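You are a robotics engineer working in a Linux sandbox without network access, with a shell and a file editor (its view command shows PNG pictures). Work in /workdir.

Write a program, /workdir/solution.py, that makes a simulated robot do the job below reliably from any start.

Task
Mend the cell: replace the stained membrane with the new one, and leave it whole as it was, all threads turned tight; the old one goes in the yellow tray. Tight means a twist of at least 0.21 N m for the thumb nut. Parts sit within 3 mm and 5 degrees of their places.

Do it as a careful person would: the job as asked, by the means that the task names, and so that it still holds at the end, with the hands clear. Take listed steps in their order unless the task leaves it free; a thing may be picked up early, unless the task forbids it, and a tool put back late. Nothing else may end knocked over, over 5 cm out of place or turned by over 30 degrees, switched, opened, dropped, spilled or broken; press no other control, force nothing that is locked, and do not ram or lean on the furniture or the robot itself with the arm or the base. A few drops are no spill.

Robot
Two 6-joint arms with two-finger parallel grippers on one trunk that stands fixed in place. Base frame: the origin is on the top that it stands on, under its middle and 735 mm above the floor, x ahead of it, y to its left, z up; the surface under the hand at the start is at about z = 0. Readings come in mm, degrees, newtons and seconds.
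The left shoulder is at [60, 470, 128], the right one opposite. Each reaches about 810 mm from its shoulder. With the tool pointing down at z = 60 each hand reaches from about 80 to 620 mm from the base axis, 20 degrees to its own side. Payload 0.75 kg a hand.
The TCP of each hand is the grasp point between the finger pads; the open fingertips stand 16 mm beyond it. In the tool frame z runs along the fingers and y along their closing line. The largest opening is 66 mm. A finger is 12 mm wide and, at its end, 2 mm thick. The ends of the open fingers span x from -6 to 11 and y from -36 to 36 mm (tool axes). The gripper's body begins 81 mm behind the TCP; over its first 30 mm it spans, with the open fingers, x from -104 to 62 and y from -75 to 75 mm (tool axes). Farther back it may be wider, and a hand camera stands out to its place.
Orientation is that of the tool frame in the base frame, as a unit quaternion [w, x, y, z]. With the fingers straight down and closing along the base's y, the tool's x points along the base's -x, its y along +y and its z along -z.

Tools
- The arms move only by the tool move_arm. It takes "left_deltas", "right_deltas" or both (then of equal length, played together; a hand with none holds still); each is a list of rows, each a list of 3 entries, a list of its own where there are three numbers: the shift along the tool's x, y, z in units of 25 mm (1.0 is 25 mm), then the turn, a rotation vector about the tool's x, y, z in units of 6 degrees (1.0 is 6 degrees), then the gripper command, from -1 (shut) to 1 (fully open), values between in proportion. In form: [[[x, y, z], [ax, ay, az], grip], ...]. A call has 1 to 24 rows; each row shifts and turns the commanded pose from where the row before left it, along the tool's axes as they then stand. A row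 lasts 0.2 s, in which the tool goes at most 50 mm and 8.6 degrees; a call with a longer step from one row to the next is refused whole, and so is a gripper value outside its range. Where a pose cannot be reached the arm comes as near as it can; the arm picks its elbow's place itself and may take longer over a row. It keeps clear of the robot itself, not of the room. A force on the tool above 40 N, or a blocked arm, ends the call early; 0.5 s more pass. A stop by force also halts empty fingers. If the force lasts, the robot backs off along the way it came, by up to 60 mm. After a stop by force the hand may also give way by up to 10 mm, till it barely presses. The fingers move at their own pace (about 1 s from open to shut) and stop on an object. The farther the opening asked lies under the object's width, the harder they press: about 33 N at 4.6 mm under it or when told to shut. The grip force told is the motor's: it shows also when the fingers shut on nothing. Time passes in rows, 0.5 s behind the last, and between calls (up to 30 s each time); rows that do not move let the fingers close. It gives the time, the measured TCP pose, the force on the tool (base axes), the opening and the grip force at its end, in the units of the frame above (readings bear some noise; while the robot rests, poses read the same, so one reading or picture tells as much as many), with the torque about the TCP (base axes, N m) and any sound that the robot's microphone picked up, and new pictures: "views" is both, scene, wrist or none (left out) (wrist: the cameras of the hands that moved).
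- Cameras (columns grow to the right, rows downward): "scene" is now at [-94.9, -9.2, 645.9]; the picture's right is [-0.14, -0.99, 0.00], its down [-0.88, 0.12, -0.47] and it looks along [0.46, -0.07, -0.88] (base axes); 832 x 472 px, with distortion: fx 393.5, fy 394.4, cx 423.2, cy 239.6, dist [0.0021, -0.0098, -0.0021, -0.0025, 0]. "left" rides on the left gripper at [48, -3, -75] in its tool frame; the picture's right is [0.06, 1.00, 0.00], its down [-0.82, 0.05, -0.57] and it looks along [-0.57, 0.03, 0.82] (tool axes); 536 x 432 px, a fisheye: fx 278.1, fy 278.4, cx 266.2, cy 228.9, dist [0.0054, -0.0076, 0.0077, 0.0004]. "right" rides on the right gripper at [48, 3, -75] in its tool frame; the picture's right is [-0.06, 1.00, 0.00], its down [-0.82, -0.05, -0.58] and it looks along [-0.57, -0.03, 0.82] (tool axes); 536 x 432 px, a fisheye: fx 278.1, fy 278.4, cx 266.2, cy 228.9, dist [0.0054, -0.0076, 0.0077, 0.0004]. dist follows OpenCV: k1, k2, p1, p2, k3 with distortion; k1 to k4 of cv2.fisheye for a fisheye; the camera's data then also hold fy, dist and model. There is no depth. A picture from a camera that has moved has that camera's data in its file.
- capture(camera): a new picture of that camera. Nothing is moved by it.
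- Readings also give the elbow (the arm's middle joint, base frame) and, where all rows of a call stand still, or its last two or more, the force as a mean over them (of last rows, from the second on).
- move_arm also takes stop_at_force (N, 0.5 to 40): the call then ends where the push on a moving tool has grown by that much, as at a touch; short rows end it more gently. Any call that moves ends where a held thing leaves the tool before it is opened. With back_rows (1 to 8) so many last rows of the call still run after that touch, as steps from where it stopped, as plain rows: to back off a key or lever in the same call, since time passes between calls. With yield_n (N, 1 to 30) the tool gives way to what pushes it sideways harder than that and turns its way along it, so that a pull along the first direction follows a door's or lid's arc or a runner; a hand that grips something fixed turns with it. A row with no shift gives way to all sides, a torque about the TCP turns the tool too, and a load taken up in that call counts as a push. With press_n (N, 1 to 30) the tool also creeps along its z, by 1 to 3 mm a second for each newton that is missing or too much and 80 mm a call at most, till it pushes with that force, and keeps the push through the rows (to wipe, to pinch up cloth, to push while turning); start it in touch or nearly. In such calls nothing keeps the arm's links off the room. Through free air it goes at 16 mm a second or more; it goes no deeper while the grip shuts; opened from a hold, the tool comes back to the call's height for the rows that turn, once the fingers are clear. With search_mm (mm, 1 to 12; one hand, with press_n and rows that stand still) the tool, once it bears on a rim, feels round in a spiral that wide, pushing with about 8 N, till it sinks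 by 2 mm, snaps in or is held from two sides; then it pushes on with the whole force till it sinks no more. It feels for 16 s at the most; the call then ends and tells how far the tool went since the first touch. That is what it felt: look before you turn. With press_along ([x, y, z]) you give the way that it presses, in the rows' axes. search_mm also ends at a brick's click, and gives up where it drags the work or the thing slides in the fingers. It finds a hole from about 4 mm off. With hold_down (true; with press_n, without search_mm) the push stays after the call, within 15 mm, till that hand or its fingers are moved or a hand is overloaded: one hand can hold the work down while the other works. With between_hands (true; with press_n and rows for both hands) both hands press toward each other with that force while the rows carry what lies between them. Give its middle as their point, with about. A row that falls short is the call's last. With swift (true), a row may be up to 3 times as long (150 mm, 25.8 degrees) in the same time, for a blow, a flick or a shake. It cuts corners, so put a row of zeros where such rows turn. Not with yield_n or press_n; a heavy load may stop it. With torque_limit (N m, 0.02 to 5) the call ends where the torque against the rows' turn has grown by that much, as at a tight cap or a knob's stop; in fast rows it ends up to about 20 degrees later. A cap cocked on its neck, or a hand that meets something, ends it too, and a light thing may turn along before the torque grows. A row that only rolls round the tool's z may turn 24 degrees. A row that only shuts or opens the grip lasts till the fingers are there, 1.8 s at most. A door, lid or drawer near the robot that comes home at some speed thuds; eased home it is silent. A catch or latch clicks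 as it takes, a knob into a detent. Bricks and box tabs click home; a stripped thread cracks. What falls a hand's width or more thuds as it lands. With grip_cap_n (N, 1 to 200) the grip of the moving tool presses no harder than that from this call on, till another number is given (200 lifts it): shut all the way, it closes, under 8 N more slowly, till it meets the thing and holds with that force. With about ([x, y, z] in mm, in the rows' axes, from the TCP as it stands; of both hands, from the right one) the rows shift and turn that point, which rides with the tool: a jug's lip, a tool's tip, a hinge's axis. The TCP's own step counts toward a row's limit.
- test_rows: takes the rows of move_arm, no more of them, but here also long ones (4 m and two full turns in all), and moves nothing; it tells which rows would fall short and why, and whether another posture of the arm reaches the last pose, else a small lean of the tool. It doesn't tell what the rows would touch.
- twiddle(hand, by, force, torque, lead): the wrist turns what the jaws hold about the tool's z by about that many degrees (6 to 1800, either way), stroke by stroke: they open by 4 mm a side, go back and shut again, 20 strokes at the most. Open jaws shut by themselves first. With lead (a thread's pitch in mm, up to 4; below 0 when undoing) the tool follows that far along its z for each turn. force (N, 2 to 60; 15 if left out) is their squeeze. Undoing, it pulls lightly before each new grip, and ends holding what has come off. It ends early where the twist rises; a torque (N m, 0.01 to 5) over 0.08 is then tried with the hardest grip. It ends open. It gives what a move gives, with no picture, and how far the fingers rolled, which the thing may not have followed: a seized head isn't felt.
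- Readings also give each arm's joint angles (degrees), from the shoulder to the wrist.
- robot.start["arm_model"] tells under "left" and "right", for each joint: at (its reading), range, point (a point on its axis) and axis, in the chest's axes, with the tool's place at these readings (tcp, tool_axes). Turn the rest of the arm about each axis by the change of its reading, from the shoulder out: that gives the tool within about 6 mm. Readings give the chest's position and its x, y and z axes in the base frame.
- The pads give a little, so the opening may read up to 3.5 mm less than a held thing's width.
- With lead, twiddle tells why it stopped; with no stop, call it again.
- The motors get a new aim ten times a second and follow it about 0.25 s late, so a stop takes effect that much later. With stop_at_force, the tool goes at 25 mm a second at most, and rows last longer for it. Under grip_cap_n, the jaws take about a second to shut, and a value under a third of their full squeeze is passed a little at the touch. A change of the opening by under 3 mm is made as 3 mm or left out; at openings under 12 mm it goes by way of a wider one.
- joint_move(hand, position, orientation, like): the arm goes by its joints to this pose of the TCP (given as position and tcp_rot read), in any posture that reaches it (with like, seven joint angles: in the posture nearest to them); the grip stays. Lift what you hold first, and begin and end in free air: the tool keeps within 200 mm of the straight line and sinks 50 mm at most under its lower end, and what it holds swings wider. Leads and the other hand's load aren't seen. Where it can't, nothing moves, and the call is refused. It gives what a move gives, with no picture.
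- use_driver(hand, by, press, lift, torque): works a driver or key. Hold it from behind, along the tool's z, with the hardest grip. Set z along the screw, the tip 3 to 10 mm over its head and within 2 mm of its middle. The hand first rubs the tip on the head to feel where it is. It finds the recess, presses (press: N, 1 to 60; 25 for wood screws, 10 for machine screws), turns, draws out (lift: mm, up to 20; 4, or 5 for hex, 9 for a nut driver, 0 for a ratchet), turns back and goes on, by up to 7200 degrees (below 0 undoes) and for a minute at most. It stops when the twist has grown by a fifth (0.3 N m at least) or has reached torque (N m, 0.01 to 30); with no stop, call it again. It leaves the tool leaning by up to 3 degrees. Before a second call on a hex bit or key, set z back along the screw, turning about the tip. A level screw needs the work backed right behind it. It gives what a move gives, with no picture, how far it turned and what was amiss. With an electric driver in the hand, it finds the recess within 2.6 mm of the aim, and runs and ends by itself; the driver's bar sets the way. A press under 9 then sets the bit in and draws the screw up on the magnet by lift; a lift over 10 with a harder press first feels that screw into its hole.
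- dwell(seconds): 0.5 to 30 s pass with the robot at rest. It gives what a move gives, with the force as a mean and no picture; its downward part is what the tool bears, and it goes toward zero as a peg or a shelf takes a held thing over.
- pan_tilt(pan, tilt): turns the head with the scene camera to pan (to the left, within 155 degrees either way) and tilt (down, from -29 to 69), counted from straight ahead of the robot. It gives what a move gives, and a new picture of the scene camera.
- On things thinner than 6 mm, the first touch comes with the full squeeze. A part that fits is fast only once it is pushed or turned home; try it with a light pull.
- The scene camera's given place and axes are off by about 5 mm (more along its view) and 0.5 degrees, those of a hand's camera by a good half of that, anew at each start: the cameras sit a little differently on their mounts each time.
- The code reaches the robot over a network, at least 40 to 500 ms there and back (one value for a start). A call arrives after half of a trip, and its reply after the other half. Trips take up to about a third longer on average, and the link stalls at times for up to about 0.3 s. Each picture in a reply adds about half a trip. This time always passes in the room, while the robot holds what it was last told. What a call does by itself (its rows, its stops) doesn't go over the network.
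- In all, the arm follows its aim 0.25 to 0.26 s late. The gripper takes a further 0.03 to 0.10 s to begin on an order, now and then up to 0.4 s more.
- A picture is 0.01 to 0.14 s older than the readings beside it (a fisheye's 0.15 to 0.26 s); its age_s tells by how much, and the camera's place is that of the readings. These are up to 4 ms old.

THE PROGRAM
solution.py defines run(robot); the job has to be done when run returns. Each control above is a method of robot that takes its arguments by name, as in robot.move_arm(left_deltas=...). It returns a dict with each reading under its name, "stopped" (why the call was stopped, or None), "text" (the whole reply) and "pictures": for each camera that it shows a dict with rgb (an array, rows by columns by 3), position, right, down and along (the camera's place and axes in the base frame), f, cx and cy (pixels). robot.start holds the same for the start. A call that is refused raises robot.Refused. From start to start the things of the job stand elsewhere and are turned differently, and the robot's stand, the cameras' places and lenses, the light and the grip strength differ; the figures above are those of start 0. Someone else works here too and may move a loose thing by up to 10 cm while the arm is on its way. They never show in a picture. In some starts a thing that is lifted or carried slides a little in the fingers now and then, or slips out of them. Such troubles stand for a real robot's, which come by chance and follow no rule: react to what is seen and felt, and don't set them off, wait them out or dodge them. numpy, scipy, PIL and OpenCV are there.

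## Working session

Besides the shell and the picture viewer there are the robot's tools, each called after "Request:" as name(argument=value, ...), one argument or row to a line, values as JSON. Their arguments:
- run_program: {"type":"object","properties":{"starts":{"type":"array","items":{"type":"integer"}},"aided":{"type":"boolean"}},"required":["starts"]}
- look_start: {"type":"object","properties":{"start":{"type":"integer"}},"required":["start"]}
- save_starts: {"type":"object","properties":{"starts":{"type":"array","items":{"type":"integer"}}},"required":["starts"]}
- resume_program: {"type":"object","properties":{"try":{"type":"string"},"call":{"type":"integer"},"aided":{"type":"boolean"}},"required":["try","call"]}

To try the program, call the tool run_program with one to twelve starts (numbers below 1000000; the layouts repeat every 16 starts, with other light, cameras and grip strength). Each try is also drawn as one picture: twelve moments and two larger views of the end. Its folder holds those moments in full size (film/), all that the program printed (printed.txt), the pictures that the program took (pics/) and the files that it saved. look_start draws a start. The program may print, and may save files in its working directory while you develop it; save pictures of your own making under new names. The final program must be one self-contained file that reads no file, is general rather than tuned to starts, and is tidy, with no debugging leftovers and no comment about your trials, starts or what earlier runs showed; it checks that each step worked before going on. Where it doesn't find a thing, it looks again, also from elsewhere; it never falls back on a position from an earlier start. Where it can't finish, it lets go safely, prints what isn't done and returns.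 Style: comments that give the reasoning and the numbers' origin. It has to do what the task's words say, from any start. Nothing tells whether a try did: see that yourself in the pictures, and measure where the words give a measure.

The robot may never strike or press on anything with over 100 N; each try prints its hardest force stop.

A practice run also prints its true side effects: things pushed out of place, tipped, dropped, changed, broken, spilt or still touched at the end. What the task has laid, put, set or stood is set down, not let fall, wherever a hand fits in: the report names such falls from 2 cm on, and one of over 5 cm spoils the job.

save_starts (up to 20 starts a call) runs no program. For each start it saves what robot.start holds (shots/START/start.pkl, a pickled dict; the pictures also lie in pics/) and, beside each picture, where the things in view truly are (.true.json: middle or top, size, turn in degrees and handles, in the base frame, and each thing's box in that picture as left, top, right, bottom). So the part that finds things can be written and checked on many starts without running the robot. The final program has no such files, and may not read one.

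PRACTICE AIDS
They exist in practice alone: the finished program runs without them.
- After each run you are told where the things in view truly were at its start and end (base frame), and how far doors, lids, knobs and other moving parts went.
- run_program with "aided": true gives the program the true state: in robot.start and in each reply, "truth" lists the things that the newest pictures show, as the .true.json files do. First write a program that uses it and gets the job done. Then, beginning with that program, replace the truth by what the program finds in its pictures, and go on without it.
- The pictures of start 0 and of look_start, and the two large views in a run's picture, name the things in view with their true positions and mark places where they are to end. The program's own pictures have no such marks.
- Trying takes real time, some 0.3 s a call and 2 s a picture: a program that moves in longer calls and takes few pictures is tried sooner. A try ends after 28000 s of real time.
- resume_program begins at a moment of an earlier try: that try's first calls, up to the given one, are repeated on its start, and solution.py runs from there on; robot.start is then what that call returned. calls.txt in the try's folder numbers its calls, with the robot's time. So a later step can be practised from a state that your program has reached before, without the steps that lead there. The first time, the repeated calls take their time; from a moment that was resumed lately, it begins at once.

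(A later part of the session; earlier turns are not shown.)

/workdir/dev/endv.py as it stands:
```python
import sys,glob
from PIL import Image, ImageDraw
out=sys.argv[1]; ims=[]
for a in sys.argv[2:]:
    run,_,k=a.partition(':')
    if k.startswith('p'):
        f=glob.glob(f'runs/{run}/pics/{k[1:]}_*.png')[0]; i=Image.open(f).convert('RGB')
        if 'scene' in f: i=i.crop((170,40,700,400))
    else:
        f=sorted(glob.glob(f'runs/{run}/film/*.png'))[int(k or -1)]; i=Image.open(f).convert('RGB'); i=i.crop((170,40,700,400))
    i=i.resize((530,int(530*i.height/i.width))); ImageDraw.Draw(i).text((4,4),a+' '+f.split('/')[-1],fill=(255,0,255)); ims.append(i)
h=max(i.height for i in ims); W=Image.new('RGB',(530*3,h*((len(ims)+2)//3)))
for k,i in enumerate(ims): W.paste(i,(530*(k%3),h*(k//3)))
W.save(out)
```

Request:
run_program(
  starts=[1040,1041,1042,1044,1045,1049,1050,1053],
  aided=true,
)

```text
start 1040: the program ran to its end; ended at 1532 s after 675 calls; force stops 0; side effects: none; picture: runs/051_start1040/film.png
truly, at the start (base frame, mm): new membrane middle [153.0, 152.0, 21.0], turned -56.0 degrees; seal frame middle [310.0, -65.0, 51.0], turned -90.0 degrees; feed spacer middle [310.0, -65.0, 57.0], turned -90.0 degrees; cover block middle [310.0, -65.0, 69.0], turned -90.0 degrees; clamp plate middle [310.0, -65.0, 81.0], turned -90.0 degrees; thumb nut middle [310.0, -13.0, 93.0], turned -90.0 degrees; thumb nut middle [310.0, -117.0, 93.0], turned -90.0 degrees; stained membrane middle [310.0, -65.0, 45.0], turned -90.0 degrees; yellow tray inside top [230.0, -300.0, 4.0], turned -90.0 degrees; cell leaflet middle [488.0, -63.0, 133.0], turned -89.0 degrees; tray middle [230.0, -300.0, 14.0], turned -90.0 degrees; membrane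 rest middle [153.0, 152.0, 9.0], turned -56.0 degrees; model leaflet middle [620.0, -391.0, 133.0], turned 0.0 degrees; box leaflet middle [620.0, 262.0, 133.0], turned -180.0 degrees
truly, at the end (base frame, mm): new membrane middle [310.0, -64.0, 45.0], turned -90.0 degrees; seal frame middle [310.0, -65.0, 51.0], turned -90.0 degrees; feed spacer middle [309.0, -66.0, 57.0], turned -90.0 degrees; cover block middle [309.0, -66.0, 69.0], turned -90.0 degrees; clamp plate middle [310.0, -64.0, 81.0], turned -90.0 degrees; thumb nut middle [310.0, -13.0, 93.0], turned 117.0 degrees; thumb nut middle [310.0, -117.0, 93.0], turned -123.0 degrees; stained membrane middle [232.0, -295.0, 7.0], turned -90.0 degrees; yellow tray inside top [230.0, -300.0, 4.0], turned -90.0 degrees; tray middle [230.0, -300.0, 14.0], turned -90.0 degrees; desiccant pot middle [300.0, 470.0, 10.0], turned 175.0 degrees; membrane rest middle [153.0, 152.0, 9.0], turned -56.0 degrees; oxygen stem middle [255.0, -600.0, 53.0], turned 90.0 degrees; oxygen stem middle [319.0, -600.0, 53.0], turned 90.0 degrees; oxygen stem middle [382.0, -600.0, 53.0], turned 90.0 degrees; brown sample box right front ear middle [456.0, 415.0, 2.0], turned to -0.0 degrees (shut 90.0, open 0.0)
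truly, parts that move: brown sample box right front ear turns from 90 (shut) to 0 (open) degrees: -0 at the start, -0 to -0 on the way, -0 at the end; brown sample box inner wall turns from 90 (shut) to 0 (open) degrees: 0 at the start, 0 to 0 on the way, 0 at the end; brown sample box wall top turns from 90 (shut) to 0 (open) degrees: -0 at the start, -0 to -0 on the way, -0 at the end; brown sample box front wall turns from 90 (shut) to 0 (open) degrees: -0 at the start, -0 to -0 on the way, -0 at the end
[155] s3 LET GO clamp plate [ 153. -135.].
[198] s4 LET GO cover block [  75. -147.].
[206] s4 drag False r [ 105. -144.    7.] tilt 15 -> [ 105. -144.]
[208] s4 drag False r [ 105. -144.    7.] tilt 15 -> [ 105. -144.]
[210] s4 drag False r [ 105. -144.    8.] tilt 15 -> [ 105. -144.]
[216] s4 leaning grip [ 104. -145.    8.] tilt 16
[268] s6 LET GO seal frame [ 165. -115.].
[284] s6 drag True r [ 161. -122.    0.] tilt 0 -> [221. -58.]
[675] s18 The cell is mended.

start 1041: the program ran to its end; ended at 1612 s after 677 calls; force stops 0; side effects: none; picture: runs/051_start1041/film.png
truly, at the start (base frame, mm): new membrane middle [93.0, 150.0, 21.0], turned -86.0 degrees; seal frame middle [260.0, 35.0, 51.0], turned -90.0 degrees; feed spacer middle [260.0, 35.0, 57.0], turned -90.0 degrees; cover block middle [260.0, 35.0, 69.0], turned -90.0 degrees; clamp plate middle [260.0, 35.0, 81.0], turned -90.0 degrees; thumb nut middle [260.0, 87.0, 93.0], turned -90.0 degrees; thumb nut middle [260.0, -17.0, 93.0], turned -90.0 degrees; stained membrane middle [260.0, 35.0, 45.0], turned -90.0 degrees; yellow tray inside top [180.0, -200.0, 4.0], turned -90.0 degrees; cell leaflet middle [454.0, 35.0, 133.0], turned -90.0 degrees; tray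 middle [180.0, -200.0, 14.0], turned -90.0 degrees; model leaflet middle [570.0, -291.0, 133.0], turned 0.0 degrees; membrane rest middle [93.0, 150.0, 9.0], turned -86.0 degrees; box leaflet middle [570.0, 362.0, 133.0], turned -180.0 degrees; oxygen stem middle [332.0, -500.0, 53.0], turned 90.0 degrees; oxygen stem middle [395.0, -500.0, 53.0], turned 90.0 degrees
truly, at the end (base frame, mm): new membrane middle [260.0, 36.0, 45.0], turned -90.0 degrees; seal frame middle [260.0, 35.0, 51.0], turned -90.0 degrees; feed spacer middle [260.0, 34.0, 57.0], turned -90.0 degrees; cover block middle [260.0, 35.0, 69.0], turned -90.0 degrees; clamp plate middle [259.0, 36.0, 81.0], turned -90.0 degrees; thumb nut middle [260.0, 87.0, 93.0], turned 124.0 degrees; thumb nut middle [260.0, -17.0, 93.0], turned -149.0 degrees; stained membrane middle [178.0, -193.0, 7.0], turned -90.0 degrees; yellow tray inside top [175.0, -200.0, 4.0], turned -90.0 degrees; oxygen stem middle [205.0, -500.0, 53.0], turned 90.0 degrees; oxygen stem middle [269.0, -500.0, 53.0], turned 90.0 degrees; oxygen stem middle [332.0, -500.0, 53.0], turned 90.0 degrees; tray middle [175.0, -200.0, 14.0], turned -90.0 degrees; oxygen stem middle [395.0, -500.0, 53.0], turned 90.0 degrees; spacer tube middle [202.0, -580.0, 44.0], turned 0.0 degrees; spacer tube middle [251.0, -580.0, 44.0], turned 0.0 degrees
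truly, parts that move: brown sample box right front ear turns from 90 (shut) to 0 (open) degrees: -0 at the start, -0 to -0 on the way, -0 at the end; brown sample box inner wall turns from 90 (shut) to 0 (open) degrees: 0 at the start, 0 to 0 on the way, 0 at the end
[185] s4 LET GO cover block [241. 216.].
[197] s4 leaning grip [200. 206.   6.] tilt 5
[231] s5 LET GO feed spacer [269. 216.].
[249] s5 drag True l [199. 216.  10.] tilt 19 -> [155. 138.]
[285] s6 LET GO seal frame [175. 192.].
[569] s14 the second thumb nut has been moved.
[677] s18 The cell is mended.

start 1042: the program ran to its end; ended at 1566 s after 666 calls; force stops 0; side effects: none; picture: runs/051_start1042/film.png
truly, at the start (base frame, mm): new membrane middle [132.0, 50.0, 21.0], turned -59.0 degrees; seal frame middle [310.0, -65.0, 51.0], turned -90.0 degrees; feed spacer middle [310.0, -65.0, 57.0], turned -90.0 degrees; cover block middle [310.0, -65.0, 69.0], turned -90.0 degrees; clamp plate middle [310.0, -65.0, 81.0], turned -90.0 degrees; thumb nut middle [310.0, -13.0, 93.0], turned -90.0 degrees; thumb nut middle [310.0, -117.0, 93.0], turned -90.0 degrees; stained membrane middle [310.0, -65.0, 45.0], turned -90.0 degrees; yellow tray inside top [230.0, -300.0, 4.0], turned -90.0 degrees; cell leaflet middle [506.0, -63.0, 133.0], turned -91.0 degrees; tray middle [230.0, -300.0, 14.0], turned -90.0 degrees; model leaflet middle [620.0, -391.0, 133.0], turned 0.0 degrees; membrane rest middle [132.0, 50.0, 9.0], turned -59.0 degrees; oxygen stem middle [382.0, -600.0, 53.0], turned 90.0 degrees; oxygen stem middle [319.0, -600.0, 53.0], turned 90.0 degrees; oxygen stem middle [445.0, -600.0, 53.0], turned 90.0 degrees
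truly, at the end (base frame, mm): new membrane middle [310.0, -66.0, 45.0], turned -90.0 degrees; seal frame middle [310.0, -66.0, 51.0], turned -90.0 degrees; feed spacer middle [309.0, -66.0, 57.0], turned -90.0 degrees; cover block middle [310.0, -65.0, 69.0], turned -90.0 degrees; clamp plate middle [309.0, -66.0, 81.0], turned -90.0 degrees; thumb nut middle [310.0, -13.0, 93.0], turned -140.0 degrees; thumb nut middle [310.0, -117.0, 93.0], turned -120.0 degrees; stained membrane middle [231.0, -295.0, 7.0], turned -90.0 degrees; yellow tray inside top [227.0, -301.0, 4.0], turned -90.0 degrees; tray middle [227.0, -301.0, 14.0], turned -90.0 degrees; desiccant pot middle [300.0, 470.0, 10.0], turned 175.0 degrees; oxygen stem middle [255.0, -600.0, 53.0], turned 90.0 degrees; oxygen stem middle [319.0, -600.0, 53.0], turned 90.0 degrees; brown sample box right front ear middle [456.0, 415.0, 2.0], turned to -0.0 degrees (shut 90.0, open 0.0); powder tin middle [300.0, 590.0, 10.0], turned -170.0 degrees; oxygen stem middle [382.0, -600.0, 53.0], turned 90.0 degrees
truly, parts that move: brown sample box right front ear turns from 90 (shut) to 0 (open) degrees: -0 at the start, -0 to -0 on the way, -0 at the end; brown sample box inner wall turns from 90 (shut) to 0 (open) degrees: 0 at the start, 0 to 0 on the way, 0 at the end; brown sample box wall top turns from 90 (shut) to 0 (open) degrees: -0 at the start, -0 to -0 on the way, -0 at the end
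[176] s4 LET GO cover block [ 109. -190.].
[222] s5 LET GO feed spacer [ 110. -190.].
[234] s5 leaning grip [ 171. -169.   19.] tilt 15
[272] s6 LET GO seal frame [ 201. -159.].
[284] s6 leaning grip [ 216. -139.   15.] tilt 12
[666] s18 The cell is mended.

start 1044: the program ran to its end; ended at 1786 s after 745 calls; force stops 0; side effects: none; picture: runs/051_start1044/film.png
truly, at the start (base frame, mm): new membrane middle [223.0, 315.0, 21.0], turned -102.0 degrees; seal frame middle [310.0, 35.0, 51.0], turned -90.0 degrees; feed spacer middle [310.0, 35.0, 57.0], turned -90.0 degrees; cover block middle [310.0, 35.0, 69.0], turned -90.0 degrees; clamp plate middle [310.0, 35.0, 81.0], turned -90.0 degrees; thumb nut middle [310.0, 87.0, 93.0], turned -90.0 degrees; thumb nut middle [310.0, -17.0, 93.0], turned -90.0 degrees; stained membrane middle [310.0, 35.0, 45.0], turned -90.0 degrees; yellow tray inside top [230.0, -200.0, 4.0], turned -90.0 degrees; tray middle [230.0, -200.0, 14.0], turned -90.0 degrees; cell leaflet middle [504.0, 35.0, 133.0], turned -90.0 degrees; membrane rest middle [223.0, 315.0, 9.0], turned -102.0 degrees; model leaflet middle [620.0, -291.0, 133.0], turned 0.0 degrees; box leaflet middle [620.0, 361.0, 133.0], turned -180.0 degrees; oxygen stem middle [318.0, -500.0, 53.0], turned 90.0 degrees; oxygen stem middle [382.0, -500.0, 53.0], turned 90.0 degrees
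truly, at the end (base frame, mm): new membrane middle [310.0, 35.0, 45.0], turned -90.0 degrees; seal frame middle [309.0, 35.0, 51.0], turned -90.0 degrees; feed spacer middle [309.0, 35.0, 57.0], turned -90.0 degrees; cover block middle [309.0, 36.0, 69.0], turned -90.0 degrees; clamp plate middle [309.0, 36.0, 81.0], turned -90.0 degrees; thumb nut middle [310.0, 87.0, 93.0], turned -113.0 degrees; thumb nut middle [310.0, -17.0, 93.0], turned -108.0 degrees; stained membrane middle [230.0, -197.0, 7.0], turned -90.0 degrees; yellow tray inside top [230.0, -200.0, 4.0], turned -90.0 degrees; membrane rest middle [224.0, 316.0, 9.0], turned -102.0 degrees; oxygen stem middle [255.0, -500.0, 53.0], turned 90.0 degrees; oxygen stem middle [318.0, -500.0, 53.0], turned 90.0 degrees; tray middle [230.0, -200.0, 14.0], turned -90.0 degrees; oxygen stem middle [382.0, -500.0, 53.0], turned 90.0 degrees; spacer tube middle [252.0, -580.0, 44.0], turned 0.0 degrees; spacer tube middle [301.0, -580.0, 44.0], turned 0.0 degrees
truly, parts that move: brown sample box right front ear turns from 90 (shut) to 0 (open) degrees: -0 at the start, -0 to -0 on the way, -0 at the end; brown sample box inner wall turns from 90 (shut) to 0 (open) degrees: 0 at the start, 0 to 0 on the way, 0 at the end
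[166] s3 LET GO clamp plate [303. 112.].
[186] s3 leaning grip [164. 100.   7.] tilt 15
[219] s4 LET GO cover block [213. 192.].
[263] s5 LET GO feed spacer [302. 217.].
[277] s5 drag ? l [232. 203.  14.] tilt 31 -> [232. 203.]
[277] s5 the left hand does not reach that pose.
[291] s5 drag True l [229. 202.   4.] tilt 24 -> [214. 187.]
[409] s8 the fingers have missed the new membrane.
[570] s13 drag False l [165. 123.   0.] tilt 0 -> [165. 123.]
[572] s13 drag False l [166. 123.   0.] tilt 0 -> [166. 123.]
[574] s13 drag False l [165. 122.   0.] tilt 0 -> [165. 122.]
[745] s18 The cell is mended.

start 1045: the program ran to its end; ended at 1756 s after 717 calls; force stops 0; side effects: none; picture: runs/051_start1045/film.png
truly, at the start (base frame, mm): new membrane middle [84.0, 194.0, 21.0], turned -127.0 degrees; seal frame middle [260.0, -15.0, 51.0], turned -90.0 degrees; feed spacer middle [260.0, -15.0, 57.0], turned -90.0 degrees; cover block middle [260.0, -15.0, 69.0], turned -90.0 degrees; clamp plate middle [260.0, -15.0, 81.0], turned -90.0 degrees; thumb nut middle [260.0, 37.0, 93.0], turned -90.0 degrees; thumb nut middle [260.0, -67.0, 93.0], turned -90.0 degrees; stained membrane middle [260.0, -15.0, 45.0], turned -90.0 degrees; yellow tray inside top [180.0, -250.0, 4.0], turned -90.0 degrees; cell leaflet middle [424.0, -14.0, 133.0], turned -92.0 degrees; tray middle [180.0, -250.0, 14.0], turned -90.0 degrees; model leaflet middle [570.0, -341.0, 133.0], turned 0.0 degrees; membrane rest middle [84.0, 194.0, 9.0], turned -127.0 degrees; oxygen stem middle [332.0, -550.0, 53.0], turned 90.0 degrees; oxygen stem middle [269.0, -550.0, 53.0], turned 90.0 degrees; oxygen stem middle [395.0, -550.0, 53.0], turned 90.0 degrees
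truly, at the end (base frame, mm): new membrane middle [259.0, -14.0, 45.0], turned -90.0 degrees; seal frame middle [260.0, -15.0, 51.0], turned -90.0 degrees; feed spacer middle [260.0, -16.0, 57.0], turned -90.0 degrees; cover block middle [261.0, -15.0, 69.0], turned -90.0 degrees; clamp plate middle [260.0, -16.0, 81.0], turned -90.0 degrees; thumb nut middle [260.0, 37.0, 93.0], turned -169.0 degrees; thumb nut middle [260.0, -67.0, 93.0], turned 122.0 degrees; stained membrane middle [183.0, -235.0, 7.0], turned -91.0 degrees; yellow tray inside top [181.0, -250.0, 4.0], turned -91.0 degrees; tray middle [181.0, -250.0, 14.0], turned -91.0 degrees; oxygen stem middle [205.0, -550.0, 53.0], turned 90.0 degrees; oxygen stem middle [269.0, -550.0, 53.0], turned 90.0 degrees; membrane rest middle [84.0, 194.0, 9.0], turned -127.0 degrees; desiccant pot middle [250.0, 520.0, 10.0], turned 175.0 degrees; oxygen stem middle [332.0, -550.0, 53.0], turned 90.0 degrees; oxygen stem middle [395.0, -550.0, 53.0], turned 90.0 degrees
truly, parts that move: brown sample box right front ear turns from 90 (shut) to 0 (open) degrees: -0 at the start, -0 to -0 on the way, -0 at the end; brown sample box inner wall turns from 90 (shut) to 0 (open) degrees: 0 at the start, 0 to 0 on the way, 0 at the end; brown sample box wall top turns from 90 (shut) to 0 (open) degrees: -0 at the start, -0 to -0 on the way, -0 at the end
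[214] s5 LET GO feed spacer [ 144. -116.].
[232] s5 drag True r [180. -85.  11.] tilt 24 -> [150.  -5.]
[274] s6 LET GO seal frame [  56. -134.].
[292] s6 drag True r [ 118. -116.   17.] tilt 36 -> [119. -89.]
[298] s6 leaning grip [119. -90.  15.] tilt 13
[332] s7 LET GO stained membrane [ 222. -115.].
[350] s7 drag True r [184. -96.  19.] tilt 17 -> [193. -80.]
[360] s7 drag True r [192. -80.   0.] tilt 0 -> [176.  -0.]
[717] s18 The cell is mended.

start 1049: the program ran to its end; ended at 1566 s after 680 calls; force stops 0; side effects: none; picture: runs/051_start1049/film.png
truly, at the start (base frame, mm): new membrane middle [305.0, 329.0, 21.0], turned -112.0 degrees; seal frame middle [310.0, 35.0, 51.0], turned -90.0 degrees; feed spacer middle [310.0, 35.0, 57.0], turned -90.0 degrees; cover block middle [310.0, 35.0, 69.0], turned -90.0 degrees; clamp plate middle [310.0, 35.0, 81.0], turned -90.0 degrees; thumb nut middle [310.0, 87.0, 93.0], turned -90.0 degrees; thumb nut middle [310.0, -17.0, 93.0], turned -90.0 degrees; stained membrane middle [310.0, 35.0, 45.0], turned -90.0 degrees; yellow tray inside top [197.0, 75.0, 4.0], turned -94.0 degrees; cell leaflet middle [504.0, 35.0, 133.0], turned -90.0 degrees; tray middle [197.0, 75.0, 14.0], turned -94.0 degrees; membrane rest middle [305.0, 329.0, 9.0], turned -112.0 degrees; box leaflet middle [620.0, 362.0, 133.0], turned -180.0 degrees; brown sample box right front ear middle [456.0, 515.0, 2.0], turned to -0.0 degrees (shut 90.0, open 0.0); desiccant pot middle [300.0, 570.0, 10.0], turned 175.0 degrees
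truly, at the end (base frame, mm): new membrane middle [310.0, 35.0, 45.0], turned -90.0 degrees; seal frame middle [310.0, 35.0, 51.0], turned -90.0 degrees; feed spacer middle [309.0, 36.0, 57.0], turned -90.0 degrees; cover block middle [310.0, 36.0, 69.0], turned -90.0 degrees; clamp plate middle [310.0, 35.0, 81.0], turned -90.0 degrees; thumb nut middle [310.0, 87.0, 93.0], turned 168.0 degrees; thumb nut middle [310.0, -17.0, 93.0], turned -108.0 degrees; stained membrane middle [193.0, 69.0, 7.0], turned -94.0 degrees; yellow tray inside top [193.0, 75.0, 4.0], turned -94.0 degrees; oxygen stem middle [255.0, -500.0, 53.0], turned 90.0 degrees; oxygen stem middle [319.0, -500.0, 53.0], turned 90.0 degrees; membrane rest middle [305.0, 329.0, 9.0], turned -112.0 degrees; oxygen stem middle [382.0, -500.0, 53.0], turned 90.0 degrees; spacer tube middle [252.0, -580.0, 44.0], turned 0.0 degrees; spacer tube middle [301.0, -580.0, 44.0], turned 0.0 degrees; oxygen stem middle [445.0, -500.0, 53.0], turned 90.0 degrees
truly, parts that move: brown sample box right front ear turns from 90 (shut) to 0 (open) degrees: -0 at the start, -0 to -0 on the way, -0 at the end; brown sample box inner wall turns from 90 (shut) to 0 (open) degrees: 0 at the start, 0 to 0 on the way, 0 at the end
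[167] s3 LET GO clamp plate [266. 108.].
[237] s5 LET GO feed spacer [213. 243.].
[249] s5 leaning grip [261. 233.  27.] tilt 2
[279] s6 LET GO seal frame [293. 115.].
[680] s18 The cell is mended.

start 1050: the program ran to its end; ended at 1628 s after 710 calls; force stops 1, the hardest at 45 N; side effects: none; picture: runs/051_start1050/film.png
truly, at the start (base frame, mm): new membrane middle [117.0, 100.0, 21.0], turned -81.0 degrees; seal frame middle [310.0, -65.0, 51.0], turned -90.0 degrees; feed spacer middle [310.0, -65.0, 57.0], turned -90.0 degrees; cover block middle [310.0, -65.0, 69.0], turned -90.0 degrees; clamp plate middle [310.0, -65.0, 81.0], turned -90.0 degrees; thumb nut middle [310.0, -13.0, 93.0], turned -90.0 degrees; thumb nut middle [310.0, -117.0, 93.0], turned -90.0 degrees; stained membrane middle [310.0, -65.0, 45.0], turned -90.0 degrees; yellow tray inside top [230.0, -300.0, 4.0], turned -90.0 degrees; brown sample box inner wall middle [403.0, 520.0, 2.0], turned to 0.0 degrees (shut 90.0, open 0.0); brown sample box wall top middle [430.0, 520.0, 2.0], turned to -0.0 degrees (shut 90.0, open 0.0); desiccant pot middle [300.0, 470.0, 10.0], turned 175.0 degrees; brown sample box front wall middle [457.0, 520.0, 2.0], turned to -0.0 degrees (shut 90.0, open 0.0); tray middle [230.0, -300.0, 14.0], turned -90.0 degrees; brown sample box right front ear middle [456.0, 415.0, 2.0], turned to -0.0 degrees (shut 90.0, open 0.0); powder tin middle [300.0, 590.0, 10.0], turned -170.0 degrees
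truly, at the end (base frame, mm): new membrane middle [309.0, -66.0, 45.0], turned -90.0 degrees; seal frame middle [310.0, -66.0, 51.0], turned -90.0 degrees; feed spacer middle [309.0, -66.0, 57.0], turned -90.0 degrees; cover block middle [310.0, -64.0, 69.0], turned -90.0 degrees; clamp plate middle [309.0, -66.0, 81.0], turned -90.0 degrees; thumb nut middle [310.0, -13.0, 93.0], turned -62.0 degrees; thumb nut middle [310.0, -117.0, 93.0], turned -115.0 degrees; stained membrane middle [230.0, -294.0, 7.0], turned -90.0 degrees; yellow tray inside top [226.0, -300.0, 4.0], turned -90.0 degrees; tray middle [226.0, -300.0, 14.0], turned -90.0 degrees; desiccant pot middle [300.0, 470.0, 10.0], turned 175.0 degrees; oxygen stem middle [255.0, -600.0, 53.0], turned 90.0 degrees; oxygen stem middle [319.0, -600.0, 53.0], turned 90.0 degrees; membrane rest middle [117.0, 100.0, 9.0], turned -81.0 degrees; oxygen stem middle [382.0, -600.0, 53.0], turned 90.0 degrees; powder tin middle [300.0, 590.0, 10.0], turned -170.0 degrees
truly, parts that move: brown sample box inner wall turns from 90 (shut) to 0 (open) degrees: 0 at the start, 0 to 0 on the way, 0 at the end; brown sample box wall top turns from 90 (shut) to 0 (open) degrees: -0 at the start, -0 to -0 on the way, -0 at the end; brown sample box front wall turns from 90 (shut) to 0 (open) degrees: -0 at the start, -0 to -0 on the way, -0 at the end; brown sample box right front ear turns from 90 (shut) to 0 (open) degrees: -0 at the start, -0 to -0 on the way, -0 at the end
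[154] s3 LET GO clamp plate [180. -82.].
[169] s3 drag True r [230. -79.   0.] tilt 0 -> [214. -51.]
[204] s4 LET GO cover block [  59. -240.].
[250] s5 LET GO feed spacer [  80. -223.].
[262] s5 leaning grip [  94. -198.   13.] tilt 29
[367] s8 the new membrane has been moved.
[530] s13 the first thumb nut has been moved.
[536] s13 the first thumb nut has been moved.
[546] s13 drag ? r [ 195. -151.    0.] tilt 0 -> [ 195. -151.]
[546] s13 stopped in row 8 (right hand): the force on the tool passed its limit 
[559] s13 drag True r [ 195. -150.    0.] tilt 0 -> [ 203. -158.]
[710] s18 The cell is mended.

start 1053: the program ran to its end; ended at 907 s after 397 calls; force stops 0; side effects: none; picture: runs/051_start1053/film.png
truly, at the start (base frame, mm): new membrane middle [295.0, 264.0, 21.0], turned -80.0 degrees; seal frame middle [310.0, -15.0, 51.0], turned -90.0 degrees; feed spacer middle [310.0, -15.0, 57.0], turned -90.0 degrees; cover block middle [310.0, -15.0, 69.0], turned -90.0 degrees; clamp plate middle [310.0, -15.0, 81.0], turned -90.0 degrees; thumb nut middle [310.0, 37.0, 93.0], turned -90.0 degrees; thumb nut middle [310.0, -67.0, 93.0], turned -90.0 degrees; stained membrane middle [310.0, -15.0, 45.0], turned -90.0 degrees; yellow tray inside top [230.0, -250.0, 4.0], turned -90.0 degrees; cell leaflet middle [504.0, -15.0, 133.0], turned -90.0 degrees; tray middle [230.0, -250.0, 14.0], turned -90.0 degrees; membrane rest middle [295.0, 264.0, 9.0], turned -80.0 degrees; model leaflet middle [620.0, -341.0, 133.0], turned 0.0 degrees; box leaflet middle [620.0, 312.0, 133.0], turned -180.0 degrees; oxygen stem middle [319.0, -550.0, 53.0], turned 90.0 degrees; oxygen stem middle [255.0, -550.0, 53.0], turned 90.0 degrees
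truly, at the end (base frame, mm): new membrane middle [295.0, 264.0, 21.0], turned -80.0 degrees; seal frame middle [310.0, -15.0, 51.0], turned -90.0 degrees; feed spacer middle [141.0, 188.0, 4.0], turned -70.0 degrees; cover block middle [102.0, 61.0, 16.0], turned -69.0 degrees; clamp plate middle [106.0, 68.0, 4.0], turned -70.0 degrees; thumb nut middle [213.0, 85.0, 9.0], turned -139.0 degrees; thumb nut middle [121.0, -195.0, 9.0], turned 148.0 degrees; stained membrane middle [310.0, -15.0, 45.0], turned -90.0 degrees; yellow tray inside top [230.0, -250.0, 4.0], turned -90.0 degrees; tray middle [230.0, -250.0, 14.0], turned -90.0 degrees; membrane rest middle [295.0, 264.0, 9.0], turned -80.0 degrees; oxygen stem middle [255.0, -550.0, 53.0], turned 90.0 degrees; desiccant pot middle [300.0, 520.0, 10.0], turned 175.0 degrees; oxygen stem middle [319.0, -550.0, 53.0], turned 90.0 degrees; oxygen stem middle [382.0, -550.0, 53.0], turned 90.0 degrees; spacer tube middle [252.0, -630.0, 44.0], turned 0.0 degrees
truly, parts that move: brown sample box right front ear turns from 90 (shut) to 0 (open) degrees: -0 at the start, -0 to -0 on the way, -0 at the end; brown sample box inner wall turns from 90 (shut) to 0 (open) degrees: 0 at the start, 0 to 0 on the way, 0 at the end; brown sample box wall top turns from 90 (shut) to 0 (open) degrees: -0 at the start, -0 to -0 on the way, -0 at the end; brown sample box front wall turns from 90 (shut) to 0 (open) degrees: -0 at the start, -0 to -0 on the way, -0 at the end
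[166] s3 LET GO clamp plate [232. -32.].
[217] s4 LET GO cover block [113.  66.].
[222] s4 the right hand does not reach that pose.
[238] s4 leaning grip [155.  78.   7.] tilt 11
[279] s5 LET GO feed spacer [103.  64.].
[293] s5 leaning grip [103.  64.  25.] tilt 0
[310] s5 the feed spacer does not come to rest at its place.
[314] s5 the cover block is not where it was.
[331] s5 the feed spacer does not lie as it was put.
[335] s5 the feed spacer is not where it was.
[347] s5 leaning grip [107.  65.  25.] tilt 0
[365] s5 the feed spacer does not come to rest at its place.
[377] s5 the feed spacer does not come to rest at its place.
[388] s5 the feed spacer does not come to rest at its place.
[397] s5 take off the feed spacer; take off the seal frame; lay the stained mem
```

```bash
cd /workdir; awk -F'[][ ]' '$2>=215 && $2<=335' runs/051_start1053/log.txt | grep -v "    play" | cut -c1-190
```

```text
[217 459] PRINT Trouble while trying to take off the cover block: LET GO cover block [113.  66.].
[217 459] RECOVER after 
[218 461]   jaws 0 -> 53.5 32.9 at [114.   62.8  33.1] F [ 0.  14.4 -0.7] Mz -0.07
[221 467]   measure cover block OK q 0.74 m 0.00 [-2.7  0.  -3. ] [ 0.1  0.3 -0.1] at [180.2  95.  102.9] true [177.0, 98.0] z102.0 yaw -70.0 tilt 1
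[221 467]   spot clamp plate 0.47 (0.08) [106.9  64.8  -3.9] yaw 110.2 z 0 true [106.0, 69.0] z0.0 yaw -70.0 tilt 180
[221 467]   look thing OK q 0.67 n 40 chi 1 [ 0.1 -1.6 -0.4] [-0.1 -0.1  0.5] [108.4  65.6  -0.2]
[222 470] TEXT right hand out of reach, approached as far as the arm can: row 1 (row 1: the arm is stretched; short by 9.0 mm and 0.0 degrees)
[222 470] PRINT Trouble while trying to take off the cover block: the right hand does not reach that pose.
[222 470] RECOVER after 
[223 471]   jaws 0 -> 53.5 32.8 at [181.3  87.7 135.1] F [-0.1 -3.  -0.6] Mz 0.01
[226 475]   jaws 65.5 -> 65.5 0.0 at [180.9  85.  126.2] F [ 3.9 16.3  0.6] Mz 0.05
[230 484]   spot cover block 0.49 (0.12) [154.7  77.4   3.1] yaw 110.5 z 0 true [153.0, 79.0] z0.0 yaw -70.0 tilt 10
[230 484]   lay cover block [154.7  77.4   3.1] yaw 111 tilt 10 flat False 3.1 true [153.0, 79.0] z0.0 yaw -70.0 tilt 10
[232 498]   spot yellow tray 0.63 (0.33) [ 230.2 -252.2   -0.2] yaw 89.7 z 0 true [230.0, -250.0] z0.0 yaw -90.0 tilt 0
[234 504]   look thing OK q 0.76 n 90 chi 1 [0.9 0.3 2. ] [ 0.5 -1.   0.1] [154.4  78.3   5. ]
[234 504]   lay cover block [154.4  78.3   5. ] yaw 110 tilt 10 flat False 5.0 true [153.0, 79.0] z0.0 yaw -70.0 tilt 10
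[234 504]   grips [(0, 3, 66), (0, 15, 66), (0, -9, 66)]
[234 504]   grips [(0, 3, 66), (0, 15, 66), (0, -9, 66)]
[236 507]   look thing OK q 0.72 n 90 chi 0 [-0.2  0.2  1.6] [0.8 0.  0.1] [154.5  78.1   6.6]
[236 507]   lay cover block [154.5  78.1   6.6] yaw 110 tilt 11 flat False 6.6 true [153.0, 79.0] z0.0 yaw -70.0 tilt 10
[238 509]   look thing OK q 0.75 n 90 chi 0 [-0.4 -0.1  0.3] [-0.2 -0.2  0. ] [154.8  77.9   6.8]
[238 509]   lay cover block [154.8  77.9   6.8] yaw 110 tilt 11 flat False 6.8 true [153.0, 79.0] z0.0 yaw -70.0 tilt 10
[238 509] PRINT leaning grip [155.  78.   7.] tilt 11
[242 520]   settle True 3 err [-0.1 -0.5 -0.1] [-0.1  0.  -0.1] trim [-1.3 -0.9  1.7] [-0.5  0.7  0.2]
[243 521]   jaws 0 -> 53.5 33.1 at [157.7  82.9  28.1] F [-0.7  2.2 -0.8] Mz 0.01
[245 524]   measure cover block OK q 0.69 m 0.00 [ 0.3 -0.2  0.1] [-0.6  0.1 -0. ] at [155.3  79.7  42.4] true [154.0, 81.0] z36.0 yaw -69.0 tilt 10
[247 527]   measure cover block OK q 0.79 m 0.00 [ 0.1 -0.   0.3] [-0.3 -0.1 -0.1] at [198.5  74.3 115.5] true [196.0, 75.0] z113.0 yaw -69.0 tilt 0
[247 527]   spot clamp plate 0.56 (0.13) [108.2  69.    0.9] yaw 109.9 z 0 true [106.0, 69.0] z0.0 yaw -70.0 tilt 180
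[247 527]   look thing OK q 0.70 n 63 chi 0 [ 0.1  0.5 -0.1] [-0.2  0.   0.6] [107.7  68.9  -0. ]
[249 532]   measure cover block OK q 0.72 m 0.00 [-0.1  0.  -0.2] [-0.3 -0.1 -0.2] at [105.3  69.6  39.1] true [102.0, 71.0] z37.0 yaw -69.0 tilt 0
[251 537]   settle True 1 err [ 0.2 -1.4  1.9] [-0.2  0.  -0.1] trim [-1.3 -0.9  1.7] [-0.5  0.7  0.2]
[253 543]   lower 2 [-2.   0.4  2.6] [-0.   0.9  0.1] F [0.2 2.3 3. ]
[255 545]   jaws 64 -> 64.4 0.1 at [106.7  69.6  31.9] F [ 0.  -6.   0.5] Mz 0.07
[257 548]   look thing OK q 0.74 n 90 chi 4 [ 0.1 -0.   1.4] [0.  0.1 0.2] [108.   67.4   8.6]
[257 548] STEP 5 take off the feed spacer
[260 556]   look cell OK q 0.73 n 235 chi 3 [ 0.1 -0.1 -0. ] [ 0.   0.2 -0. ] [312.8 -16.6  -0. ]
[262 558]   look cell OK q 0.82 n 219 chi 3 [ 0.  -0.4  0.2] [-0.1  0.   0. ] [313.1 -16.7   0.2]
[270 582]   settle False 7 err [-0.5 -0.2  2.3] [0.  0.1 0. ] trim [0.2 3.5 7.9] [ 0.9  0.1 -0.1]
[271 584]   jaws 0 -> 50.7 32.5 at [312.5 -20.5  70.4] F [0.8 2.1 0.9] Mz 0.0
[273 587]   measure feed spacer OK q 0.77 m 0.00 [-0.3  0.2  0.7] [-0.8  0.1 -0.1] at [313.3 -15.  117.1] true [311.0, -13.0] z116.0 yaw -90.0 tilt 0
[275 591]   measure feed spacer OK q 0.78 m 0.00 [ 0.   0.  -0.1] [-0.4 -0.   0.1] at [172.3  77.8 102.5] true [169.0, 80.0] z101.0 yaw -70.0 tilt 1
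[275 591]   spot cover block 0.60 (0.18) [105.1  63.9   2.6] yaw 111.4 z 0 true [105.0, 68.0] z8.0 yaw -69.0 tilt 0
[275 591]   look thing OK q 0.70 n 37 chi 1 [0.5 1.2 0.3] [0.1 0.1 0.1] [103.8  63.9   0.2]
[277 598]   measure feed spacer OK q 0.81 m 0.00 [ 0.  -0.   0.1] [ 0.2 -0.1 -0.1] at [105.9  63.5  47.5] true [103.0, 65.0] z45.0 yaw -68.0 tilt 2
[279 602] PRINT Trouble while trying to take off the feed spacer: LET GO feed spacer [103.  64.].
[279 602] RECOVER after 
[280 603]   jaws 0 -> 53.5 32.8 at [104.3  59.9  38.6] F [  0.3 -12.3   0.4] Mz 0.1
[281 605]   jaws 65.5 -> 65.5 0.1 at [104.3  60.   38.2] F [ -0.6 -11.3  -0.5] Mz 0.11
[285 616]   spot feed spacer 0.64 (0.25) [102.6  64.5  24.4] yaw 112.2 z 20 true [100.0, 65.0] z24.0 yaw -68.0 tilt 0
[285 616]   lay feed spacer [102.6  64.5  24.4] yaw 112 tilt 1 flat False 24.4 true [100.0, 65.0] z24.0 yaw -68.0 tilt 0
[287 631]   spot yellow tray 0.63 (0.35) [ 230.2 -252.2   -0.2] yaw 89.7 z 0 true [230.0, -250.0] z0.0 yaw -90.0 tilt 0
[289 638]   look thing OK q 0.85 n 122 chi 0 [-0.4 -0.1 -0. ] [-0.   0.3 -0.1] [102.8  64.2  24.4]
[289 638]   lay feed spacer [102.8  64.2  24.4] yaw 112 tilt 1 flat False 24.4 true [100.0, 65.0] z24.0 yaw -68.0 tilt 0
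[289 638]   grips [(0, 3, 66), (0, 15, 66), (0, 27, 66)]
[291 640]   look thing OK q 0.85 n 122 chi 0 [-0.3 -0.1  0.4] [-0.3  0.   0.1] [103.   64.   24.8]
[291 640]   lay feed spacer [103.   64.   24.8] yaw 112 tilt 0 flat False 24.8 true [100.0, 65.0] z24.0 yaw -68.0 tilt 0
[293 642]   look thing OK q 0.88 n 122 chi 0 [0.2 0.1 0.1] [-0.1  0.  -0. ] [102.8  64.2  24.9]
[293 642]   lay feed spacer [102.8  64.2  24.9] yaw 112 tilt 0 flat False 24.9 true [100.0, 65.0] z24.0 yaw -68.0 tilt 0
[293 642] PRINT leaning grip [103.  64.  25.] tilt 0
[296 650]   settle True 2 err [0.4 0.2 0.5] [-0.  -0.1 -0.3] trim [-2.3 -1.3  2.6] [-0.5  1.1  0.2]
[297 652]   jaws 0 -> 50.7 32.8 at [101.2  66.8  42.5] F [0.3 0.3 0.2] Mz 0.03
[299 654]   measure feed spacer OK q 0.73 m 0.00 [ 0.2 -0.1  0.4] [ 0.2  0.1 -0.1] at [102.4  61.8  63.7] true [99.0, 62.0] z62.0 yaw -67.0 tilt 0
[301 657]   measure feed spacer OK q 0.71 m 0.00 [ 0.  -0.   0.1] [0.6 0.2 0. ] at [193.1  73.5 116.8] true [191.0, 75.0] z115.0 yaw -68.0 tilt 0
[301 657]   spot cover block 0.54 (0.00) [101.2  65.7   7.3] yaw 111.1 z 0 true [100.0, 66.0] z8.0 yaw -69.0 tilt 0
[301 657]   look thing OK q 0.41 n 87 chi 1 [1.4 4.  0.4] [ 0.2 -0.1 -0.4] [97.1 65.6  0.2]
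[303 663]   measure feed spacer OK q 0.84 m 0.00 [-0.  0.  0.] [-0.4 -0.2 -0.1] at [92.3 67.7 48.9] true [89.0, 68.0] z47.0 yaw -69.0 tilt 1
[307 674]   settle False 3 err [ 0.5  2.6 -3.3] [ 0.3 -0.1 -0.1] trim [-1.2  2.3 -4.1] [0.5 0.9 0. ]
[310 684]   lower 3 [-4.   1.5  9.3] [ 0.3  1.6 -0.1] F [-3.3  1.7 23.7]
[310 684] PRINT Trouble while trying to take off the feed spacer: the feed spacer does not come to rest at its place.
[310 684] RECOVER after 
[311 684]   jaws 0 -> 50.7 32.4 at [95.8 64.3 42.3] F [-3.1  1.  23.1] Mz 0.37
[314 691]   measure feed spacer OK q 0.72 m 0.00 [ 0.1 -0.   0.2] [ 0.3 -0.7  0. ] at [190.   81.4 109.5] true [187.0, 82.0] z107.0 yaw -69.0 tilt 1
[314 691]   spot cover block 0.42 (0.00) [100.7  65.9   4.5] yaw 111.1 z 0 true [101.0, 67.0] z8.0 yaw -69.0 tilt 0
[314 691]   look thing FAIL q 0.39 n 87 chi 3 [0.6 2.  0.7] [ 0.4 -0.1 -0.3] 
[314 691] PRINT Trouble while trying to take off the feed spacer: the cover block is not where it was.
[314 691] RECOVER after 
[315 695]   jaws 0 -> 50.7 33.1 at [189.   83.4 126.7] F [-0.7  1.8 -1.8] Mz 0.02
[318 701]   spot cover block 0.48 (0.22) [97.4 64.8 19.2] yaw 110.5 z 20 true [101.0, 67.0] z8.0 yaw -69.0 tilt 0
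[319 710]   spot yellow tray 0.63 (0.33) [ 230.1 -252.1   -0.2] yaw 89.7 z 0 true [230.0, -250.0] z0.0 yaw -90.0 tilt 0
[321 716]   measure feed spacer OK q 0.73 m 0.00 [0. 0. 0.] [ 0.  0. -0.] at [191.9  79.7 114.1] true [189.0, 80.0] z112.0 yaw -69.0 tilt 1
[321 716]   spot cover block 0.68 (0.00) [104.5  66.5  10.5] yaw 111.1 z 20 true [101.0, 67.0] z8.0 yaw -69.0 tilt 0
[321 716]   look thing OK q 0.58 n 61 chi 0 [-1.8 -2.4 -0.1] [ 0.   0.1 -0.2] [107.5  65.7  19.9]
[323 724]   measure feed spacer OK q 0.76 m 0.00 [ 0.  0. -0.] [ 0.4 -0.1 -0.1] at [111.9  71.9  62. ] true [109.0, 73.0] z60.0 yaw -69.0 tilt 1
[326 732]   settle True 2 err [-0.4  0.3  1.6] [ 0.1 -0.  -0.3] trim [-3.7 -2.4  0. ] [-0.3  1.1  0.2]
[327 735]   lower 1 [-0.   0.  -1.8] [-0.1  0.  -0. ] F [ 0.7 -2.5 -1.8]
[329 737]   jaws 62 -> 61.9 0.1 at [105.7  67.6  51.3] F [ 0.5 -4.2 -1. ] Mz 0.0
[331 739]   look thing FAIL q 0.35 n 122 chi 7 [-1.3  1.7 -1.2] [ 0.1 -0.3 -0.2] 
[331 739] PRINT Trouble while trying to take off the feed spacer: the feed spacer does not lie as it was put.
[331 739] RECOVER after 
[332 742]   jaws 66 -> 65.8 0.0 at [105.7  66.8  94. ] F [ 0.4  0.3 -5. ] Mz 0.03
[335 745]   spot feed spacer 0.68 (0.39) [106.9  65.2  24.2] yaw 111.0 z 36 true [104.0, 66.0] z24.0 yaw -69.0 tilt 0
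[335 745]   look thing FAIL q 0.37 n 122 chi 1 [ 0.9  0.8 -0.3] [-0.  -0.2 -0.9] 
[335 745] PRINT Trouble while trying to take off the feed spacer: the feed spacer is not where it was.
[335 745] RECOVER after 
```

```bash
cd /workdir; awk -F'[][ ]' '$2>=520 && $2<=575' runs/051_start1050/log.txt | grep -v "    play" | grep -v "  lies" | cut -c1-190; ls runs/051_start1050/pics | awk -F_ '$1>=524 && $1<=562' | grep png | tr '\n' ' '
```

```text
[520 1159]   lower 1 [ 0.3 -0.4  1. ] [-0.1 -0.2  0.2] F [ 2.   2.5 -1.2]
[522 1161]   jaws 66 -> 66.0 0.0 at [313.8 -70.4  96.7] F [-1.2 -1.2 -1.4] Mz -0.05
[524 1164]   look thing OK q 0.80 n 90 chi 5 [ 0.8 -0.7 -0.5] [-0.1  0.5 -0. ] [314.3 -65.3  76.5]
[524 1164] STEP 13 screw on the first thumb nut
[526 1167]   spot first thumb nut 0.70 (0.43) [ 133.5 -183.4    0.8] yaw -0.0 z 0 true [129.0, -183.0] z0.0 yaw -88.0 tilt 0
[526 1167]   look thing OK q 0.51 n 50 chi 0 [0.3 0.3 0.1] [-0.   0.1 -0. ] [ 194.8 -151.4    0.1]
[526 1167]   grips [(0, 0, 42), (0, 0, 42), (0, 0, 42)]
[526 1167]   grips [(0, 0, 42), (0, 0, 42), (0, 0, 42)]
[528 1171]   look thing OK q 0.46 n 50 chi 0 [-1.4  0.8  0.1] [-0.  0.  0.] [ 195.7 -150.1    0.1]
[530 1173]   look thing FAIL q 0.38 n 50 chi 0 [-0.6  0.2  0. ] [-0. -0. -0.] 
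[530 1173] PRINT Trouble while trying to screw on the first thumb nut: the first thumb nut has been moved.
[530 1173] RECOVER after 
[531 1175]   jaws 54.0 -> 54.1 0.0 at [ 194.2 -154.2   42.4] F [-2.5 -3.2  2.1] Mz -0.04
[534 1180]   spot first thumb nut 0.72 (0.41) [ 133.3 -183.6    1.3] yaw 0.0 z 0 true [129.0, -183.0] z0.0 yaw -88.0 tilt 0
[534 1180]   look thing OK q 0.51 n 50 chi 0 [ 0.4 -0.1 -0. ] [-0.   0.1  0. ] [ 195.1 -151.1   -0. ]
[534 1180]   grips [(0, 0, 42), (0, 0, 42), (0, 0, 42)]
[534 1180]   grips [(0, 0, 42), (0, 0, 42), (0, 0, 42)]
[536 1184]   look thing FAIL q 0.39 n 50 chi 1 [-1.3 -0.6  0.3] [ 0.  0. -0.] 
[536 1184] PRINT Trouble while trying to screw on the first thumb nut: the first thumb nut has been moved.
[536 1184] RECOVER after 
[537 1186]   jaws 54.0 -> 54.1 0.0 at [ 194.  -154.6   71.8] F [-1.2 -1.5  1.5] Mz -0.02
[540 1191]   spot first thumb nut 0.72 (0.39) [ 133.6 -183.1    0.8] yaw 0.0 z 0 true [129.0, -183.0] z0.0 yaw -88.0 tilt 0
[540 1191]   look thing OK q 0.50 n 50 chi 0 [ 0.2 -0.2  0. ] [0. 0. 0.] [ 195.4 -150.6    0. ]
[541 1191]   press [ 193.28 -148.5    32.5 ] yaw -45.00 tilt [-0. -0.] move [-8.  8.] 0
[545 1205]   settle False 3 err [-1.2 -0.7 -2.4] [-0.3  0.3  0. ] trim [-2.9 -0.1  0.9] [0.2 0.7 0. ]
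[546 1207] STOPPED stopped in row 8 (right hand): the force on the tool passed its limit at 45 N (the readings are from after the stop); the commanded pose is now the measured one
[546 1207] PRINT drag ? r [ 195. -151.    0.] tilt 0 -> [ 195. -151.]
[546 1207] PRINT Trouble while trying to screw on the first thumb nut: stopped in row 8 (right hand): the force on the tool passed its limit at 45 N (the readings are from after the stop); t
[546 1207] RECOVER after 
[547 1208]   jaws 26.3 -> 26.2 0.0 at [ 197.  -146.7   43.1] F [ 0.5 -0.1 -0.1] Mz 0.1
[550 1213]   spot first thumb nut 0.70 (0.41) [ 133.6 -182.8   -0.2] yaw -0.0 z 0 true [129.0, -183.0] z0.0 yaw -88.0 tilt 0
[550 1213]   look thing OK q 0.44 n 50 chi 0 [-0.8  0.   0.1] [ 0.  -0.1  0. ] [ 195.2 -150.     0.1]
[551 1213]   press [ 193.1  -147.86   32.5 ] yaw -45.00 tilt [-0. -0.] move [ 8. -8.] 0
[555 1226]   settle True 3 err [-1.5 -0.4 -1.5] [-0.2  0.3 -0. ] trim [-2.3 -3.5 -2.6] [-0.8  0.3  0.1]
[559 1235] PRINT drag True r [ 195. -150.    0.] tilt 0 -> [ 203. -158.]
[561 1237]   spot first thumb nut 0.83 (0.61) [ 209.9 -166.2    1. ] yaw 0.0 z 0 true [205.0, -166.0] z0.0 yaw 12.0 tilt 0
[561 1237]   look thing OK q 0.88 n 50 chi 0 [-0.4  0.1  0.1] [-0.  -0.1 -0. ] [ 210.1 -166.5    0.1]
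[561 1237]   grips [(0, 0, 42), (0, 0, 42), (0, 0, 42)]
[561 1237]   grips [(0, 0, 42), (0, 0, 42), (0, 0, 42)]
[563 1240]   look thing OK q 0.78 n 51 chi 0 [ 0.4 -0.1  0.1] [ 0.  0. -0.] [ 209.9 -166.2    0.1]
[565 1242]   look thing OK q 0.76 n 49 chi 1 [0.1 0.  0.4] [-0.1  0.1 -0. ] [ 209.8 -166.1    0.3]
[568 1250]   settle True 2 err [-0.6  0.1  0.4] [-0.1 -0.1  0.1] trim [ 1.6 -0.9  0.4] [ 0.2 -0.3 -0.1]
[569 1252]   jaws 0 -> 26.4 33.3 at [ 210.4 -166.4   22.2] F [-0.7 -3.7 -0.5] Mz 0.01
[571 1254]   measure first thumb nut OK q 0.74 m 0.00 [-0.   0.2  0.6] [-0.2 -0.9  0. ] at [ 209.5 -165.    37.6] true [205.0, -165.0] z37.0 yaw 12.0 tilt 0
[573 1258]   measure first thumb nut OK q 0.80 m 0.00 [ 0.3 -0.   0.1] [-0.5 -0.8  0. ] at [315.6   8.3 113.3] true [310.0, 7.0] z112.0 yaw -33.0 tilt 0
[573 1258]   look cell OK q 0.68 n 58 chi 3 [-0.2  0.8 -0.7] [-0.  0. -0.] [314.7 -64.7  -0.5]
529_right.png 531_right.png 534_right.png 546_right.png 548_right.png 550_right.png 552_right.png 559_right.png 561_right.png 
```

```bash
cd /workdir; ls runs/051_start1050/pics | grep png | tail -60 | tr '\n' ' '; python3 dev/endv.py dev/m.png 051_start1050:p529 051_start1050:p531 051_start1050:p534 051_start1050:p546 051_start1050:p550 051_start1050:p559; grep -n "thumb nut" runs/051_start1050/log.txt | head -20 | cut -c1-170
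```

```text
399_left.png 408_left.png 411_right.png 413_right.png 418_right.png 420_right.png 422_right.png 429_right.png 431_right.png 435_right.png 451_right.png 453_right.png 455_right.png 458_right.png 465_right.png 467_right.png 471_right.png 485_right.png 487_right.png 489_right.png 491_right.png 498_right.png 500_right.png 504_right.png 516_right.png 518_right.png 520_right.png 522_right.png 529_right.png 531_right.png 534_right.png 546_right.png 548_right.png 550_right.png 552_right.png 559_right.png 561_right.png 565_right.png 577_right.png 580_right.png 582_right.png 584_right.png 588_right.png 590_right.png 594_right.png 604_right.png 616_right.png 618_right.png 620_right.png 626_right.png 628_right.png 674_right.png 676_right.png 678_right.png 684_right.png 686_right.png 730_right.png 747_right.png 766_scene.png 768_right.png 11:[17 40] STEP 1 take off the first thumb nut
56:[69 150]   measure first thumb nut OK q 0.70 m 0.00 [ 0.2  0.1 -4.7] [-0.3 -0.  -0. ] at [315.4 -12.7 115. ] true [309.0, -13.0] z114.0 yaw -89.0 tilt 0
57:[70 150]   room first thumb nut [ 214. -148.] 90
58:[72 154]   measure first thumb nut OK q 0.74 m 0.00 [-0.3  0.  -0.6] [-0.1  0.4 -0. ] at [ 213.6 -149.2   39.2] true [209.0, -148.0] z37.0 yaw -90.0 tilt 2
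63:[81 173] STEP 2 take off the second thumb nut
108:[130 271]   measure second thumb nut OK q 0.67 m 0.00 [-0.7  0.1 -3.6] [-0.4  0.2 -0. ] at [ 314.4 -116.7  116.1] true [310.0, -116.0] z114.0 yaw -87.0 tilt 1
109:[131 271]   room second thumb nut [ 126. -188.] 90
110:[133 276]   measure second thumb nut OK q 0.75 m 0.00 [-0.6 -0.  -0.9] [-0.3  0.5 -0. ] at [ 126.9 -188.3   34.9] true [123.0, -187.0] z33.0 yaw -88.0 tilt 2
390:[524 1164] STEP 13 screw on the first thumb nut
391:[526 1167]   spot first thumb nut 0.70 (0.43) [ 133.5 -183.4    0.8] yaw -0.0 z 0 true [129.0, -183.0] z0.0 yaw -88.0 tilt 0
397:[530 1173] PRINT Trouble while trying to screw on the first thumb nut: the first thumb nut has been moved.
400:[534 1180]   spot first thumb nut 0.72 (0.41) [ 133.3 -183.6    1.3] yaw 0.0 z 0 true [129.0, -183.0] z0.0 yaw -88.0 tilt 0
405:[536 1184] PRINT Trouble while trying to screw on the first thumb nut: the first thumb nut has been moved.
408:[540 1191]   spot first thumb nut 0.72 (0.39) [ 133.6 -183.1    0.8] yaw 0.0 z 0 true [129.0, -183.0] z0.0 yaw -88.0 tilt 0
414:[546 1207] PRINT Trouble while trying to screw on the first thumb nut: stopped in row 8 (right hand): the force on the tool passed its limit at 45 N (the readings are
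417:[550 1213]   spot first thumb nut 0.70 (0.41) [ 133.6 -182.8   -0.2] yaw -0.0 z 0 true [129.0, -183.0] z0.0 yaw -88.0 tilt 0
422:[561 1237]   spot first thumb nut 0.83 (0.61) [ 209.9 -166.2    1. ] yaw 0.0 z 0 true [205.0, -166.0] z0.0 yaw 12.0 tilt 0
430:[571 1254]   measure first thumb nut OK q 0.74 m 0.00 [-0.   0.2  0.6] [-0.2 -0.9  0. ] at [ 209.5 -165.    37.6] true [205.0, -165.0] z37.0 yaw 12.0 tilt 0
431:[573 1258]   measure first thumb nut OK q 0.80 m 0.00 [ 0.3 -0.   0.1] [-0.5 -0.8  0. ] at [315.6   8.3 113.3] true [310.0, 7.0] z112.0 yaw -33.0 tilt 0
470:[615 1393] STEP 14 screw on the second thumb nut
```

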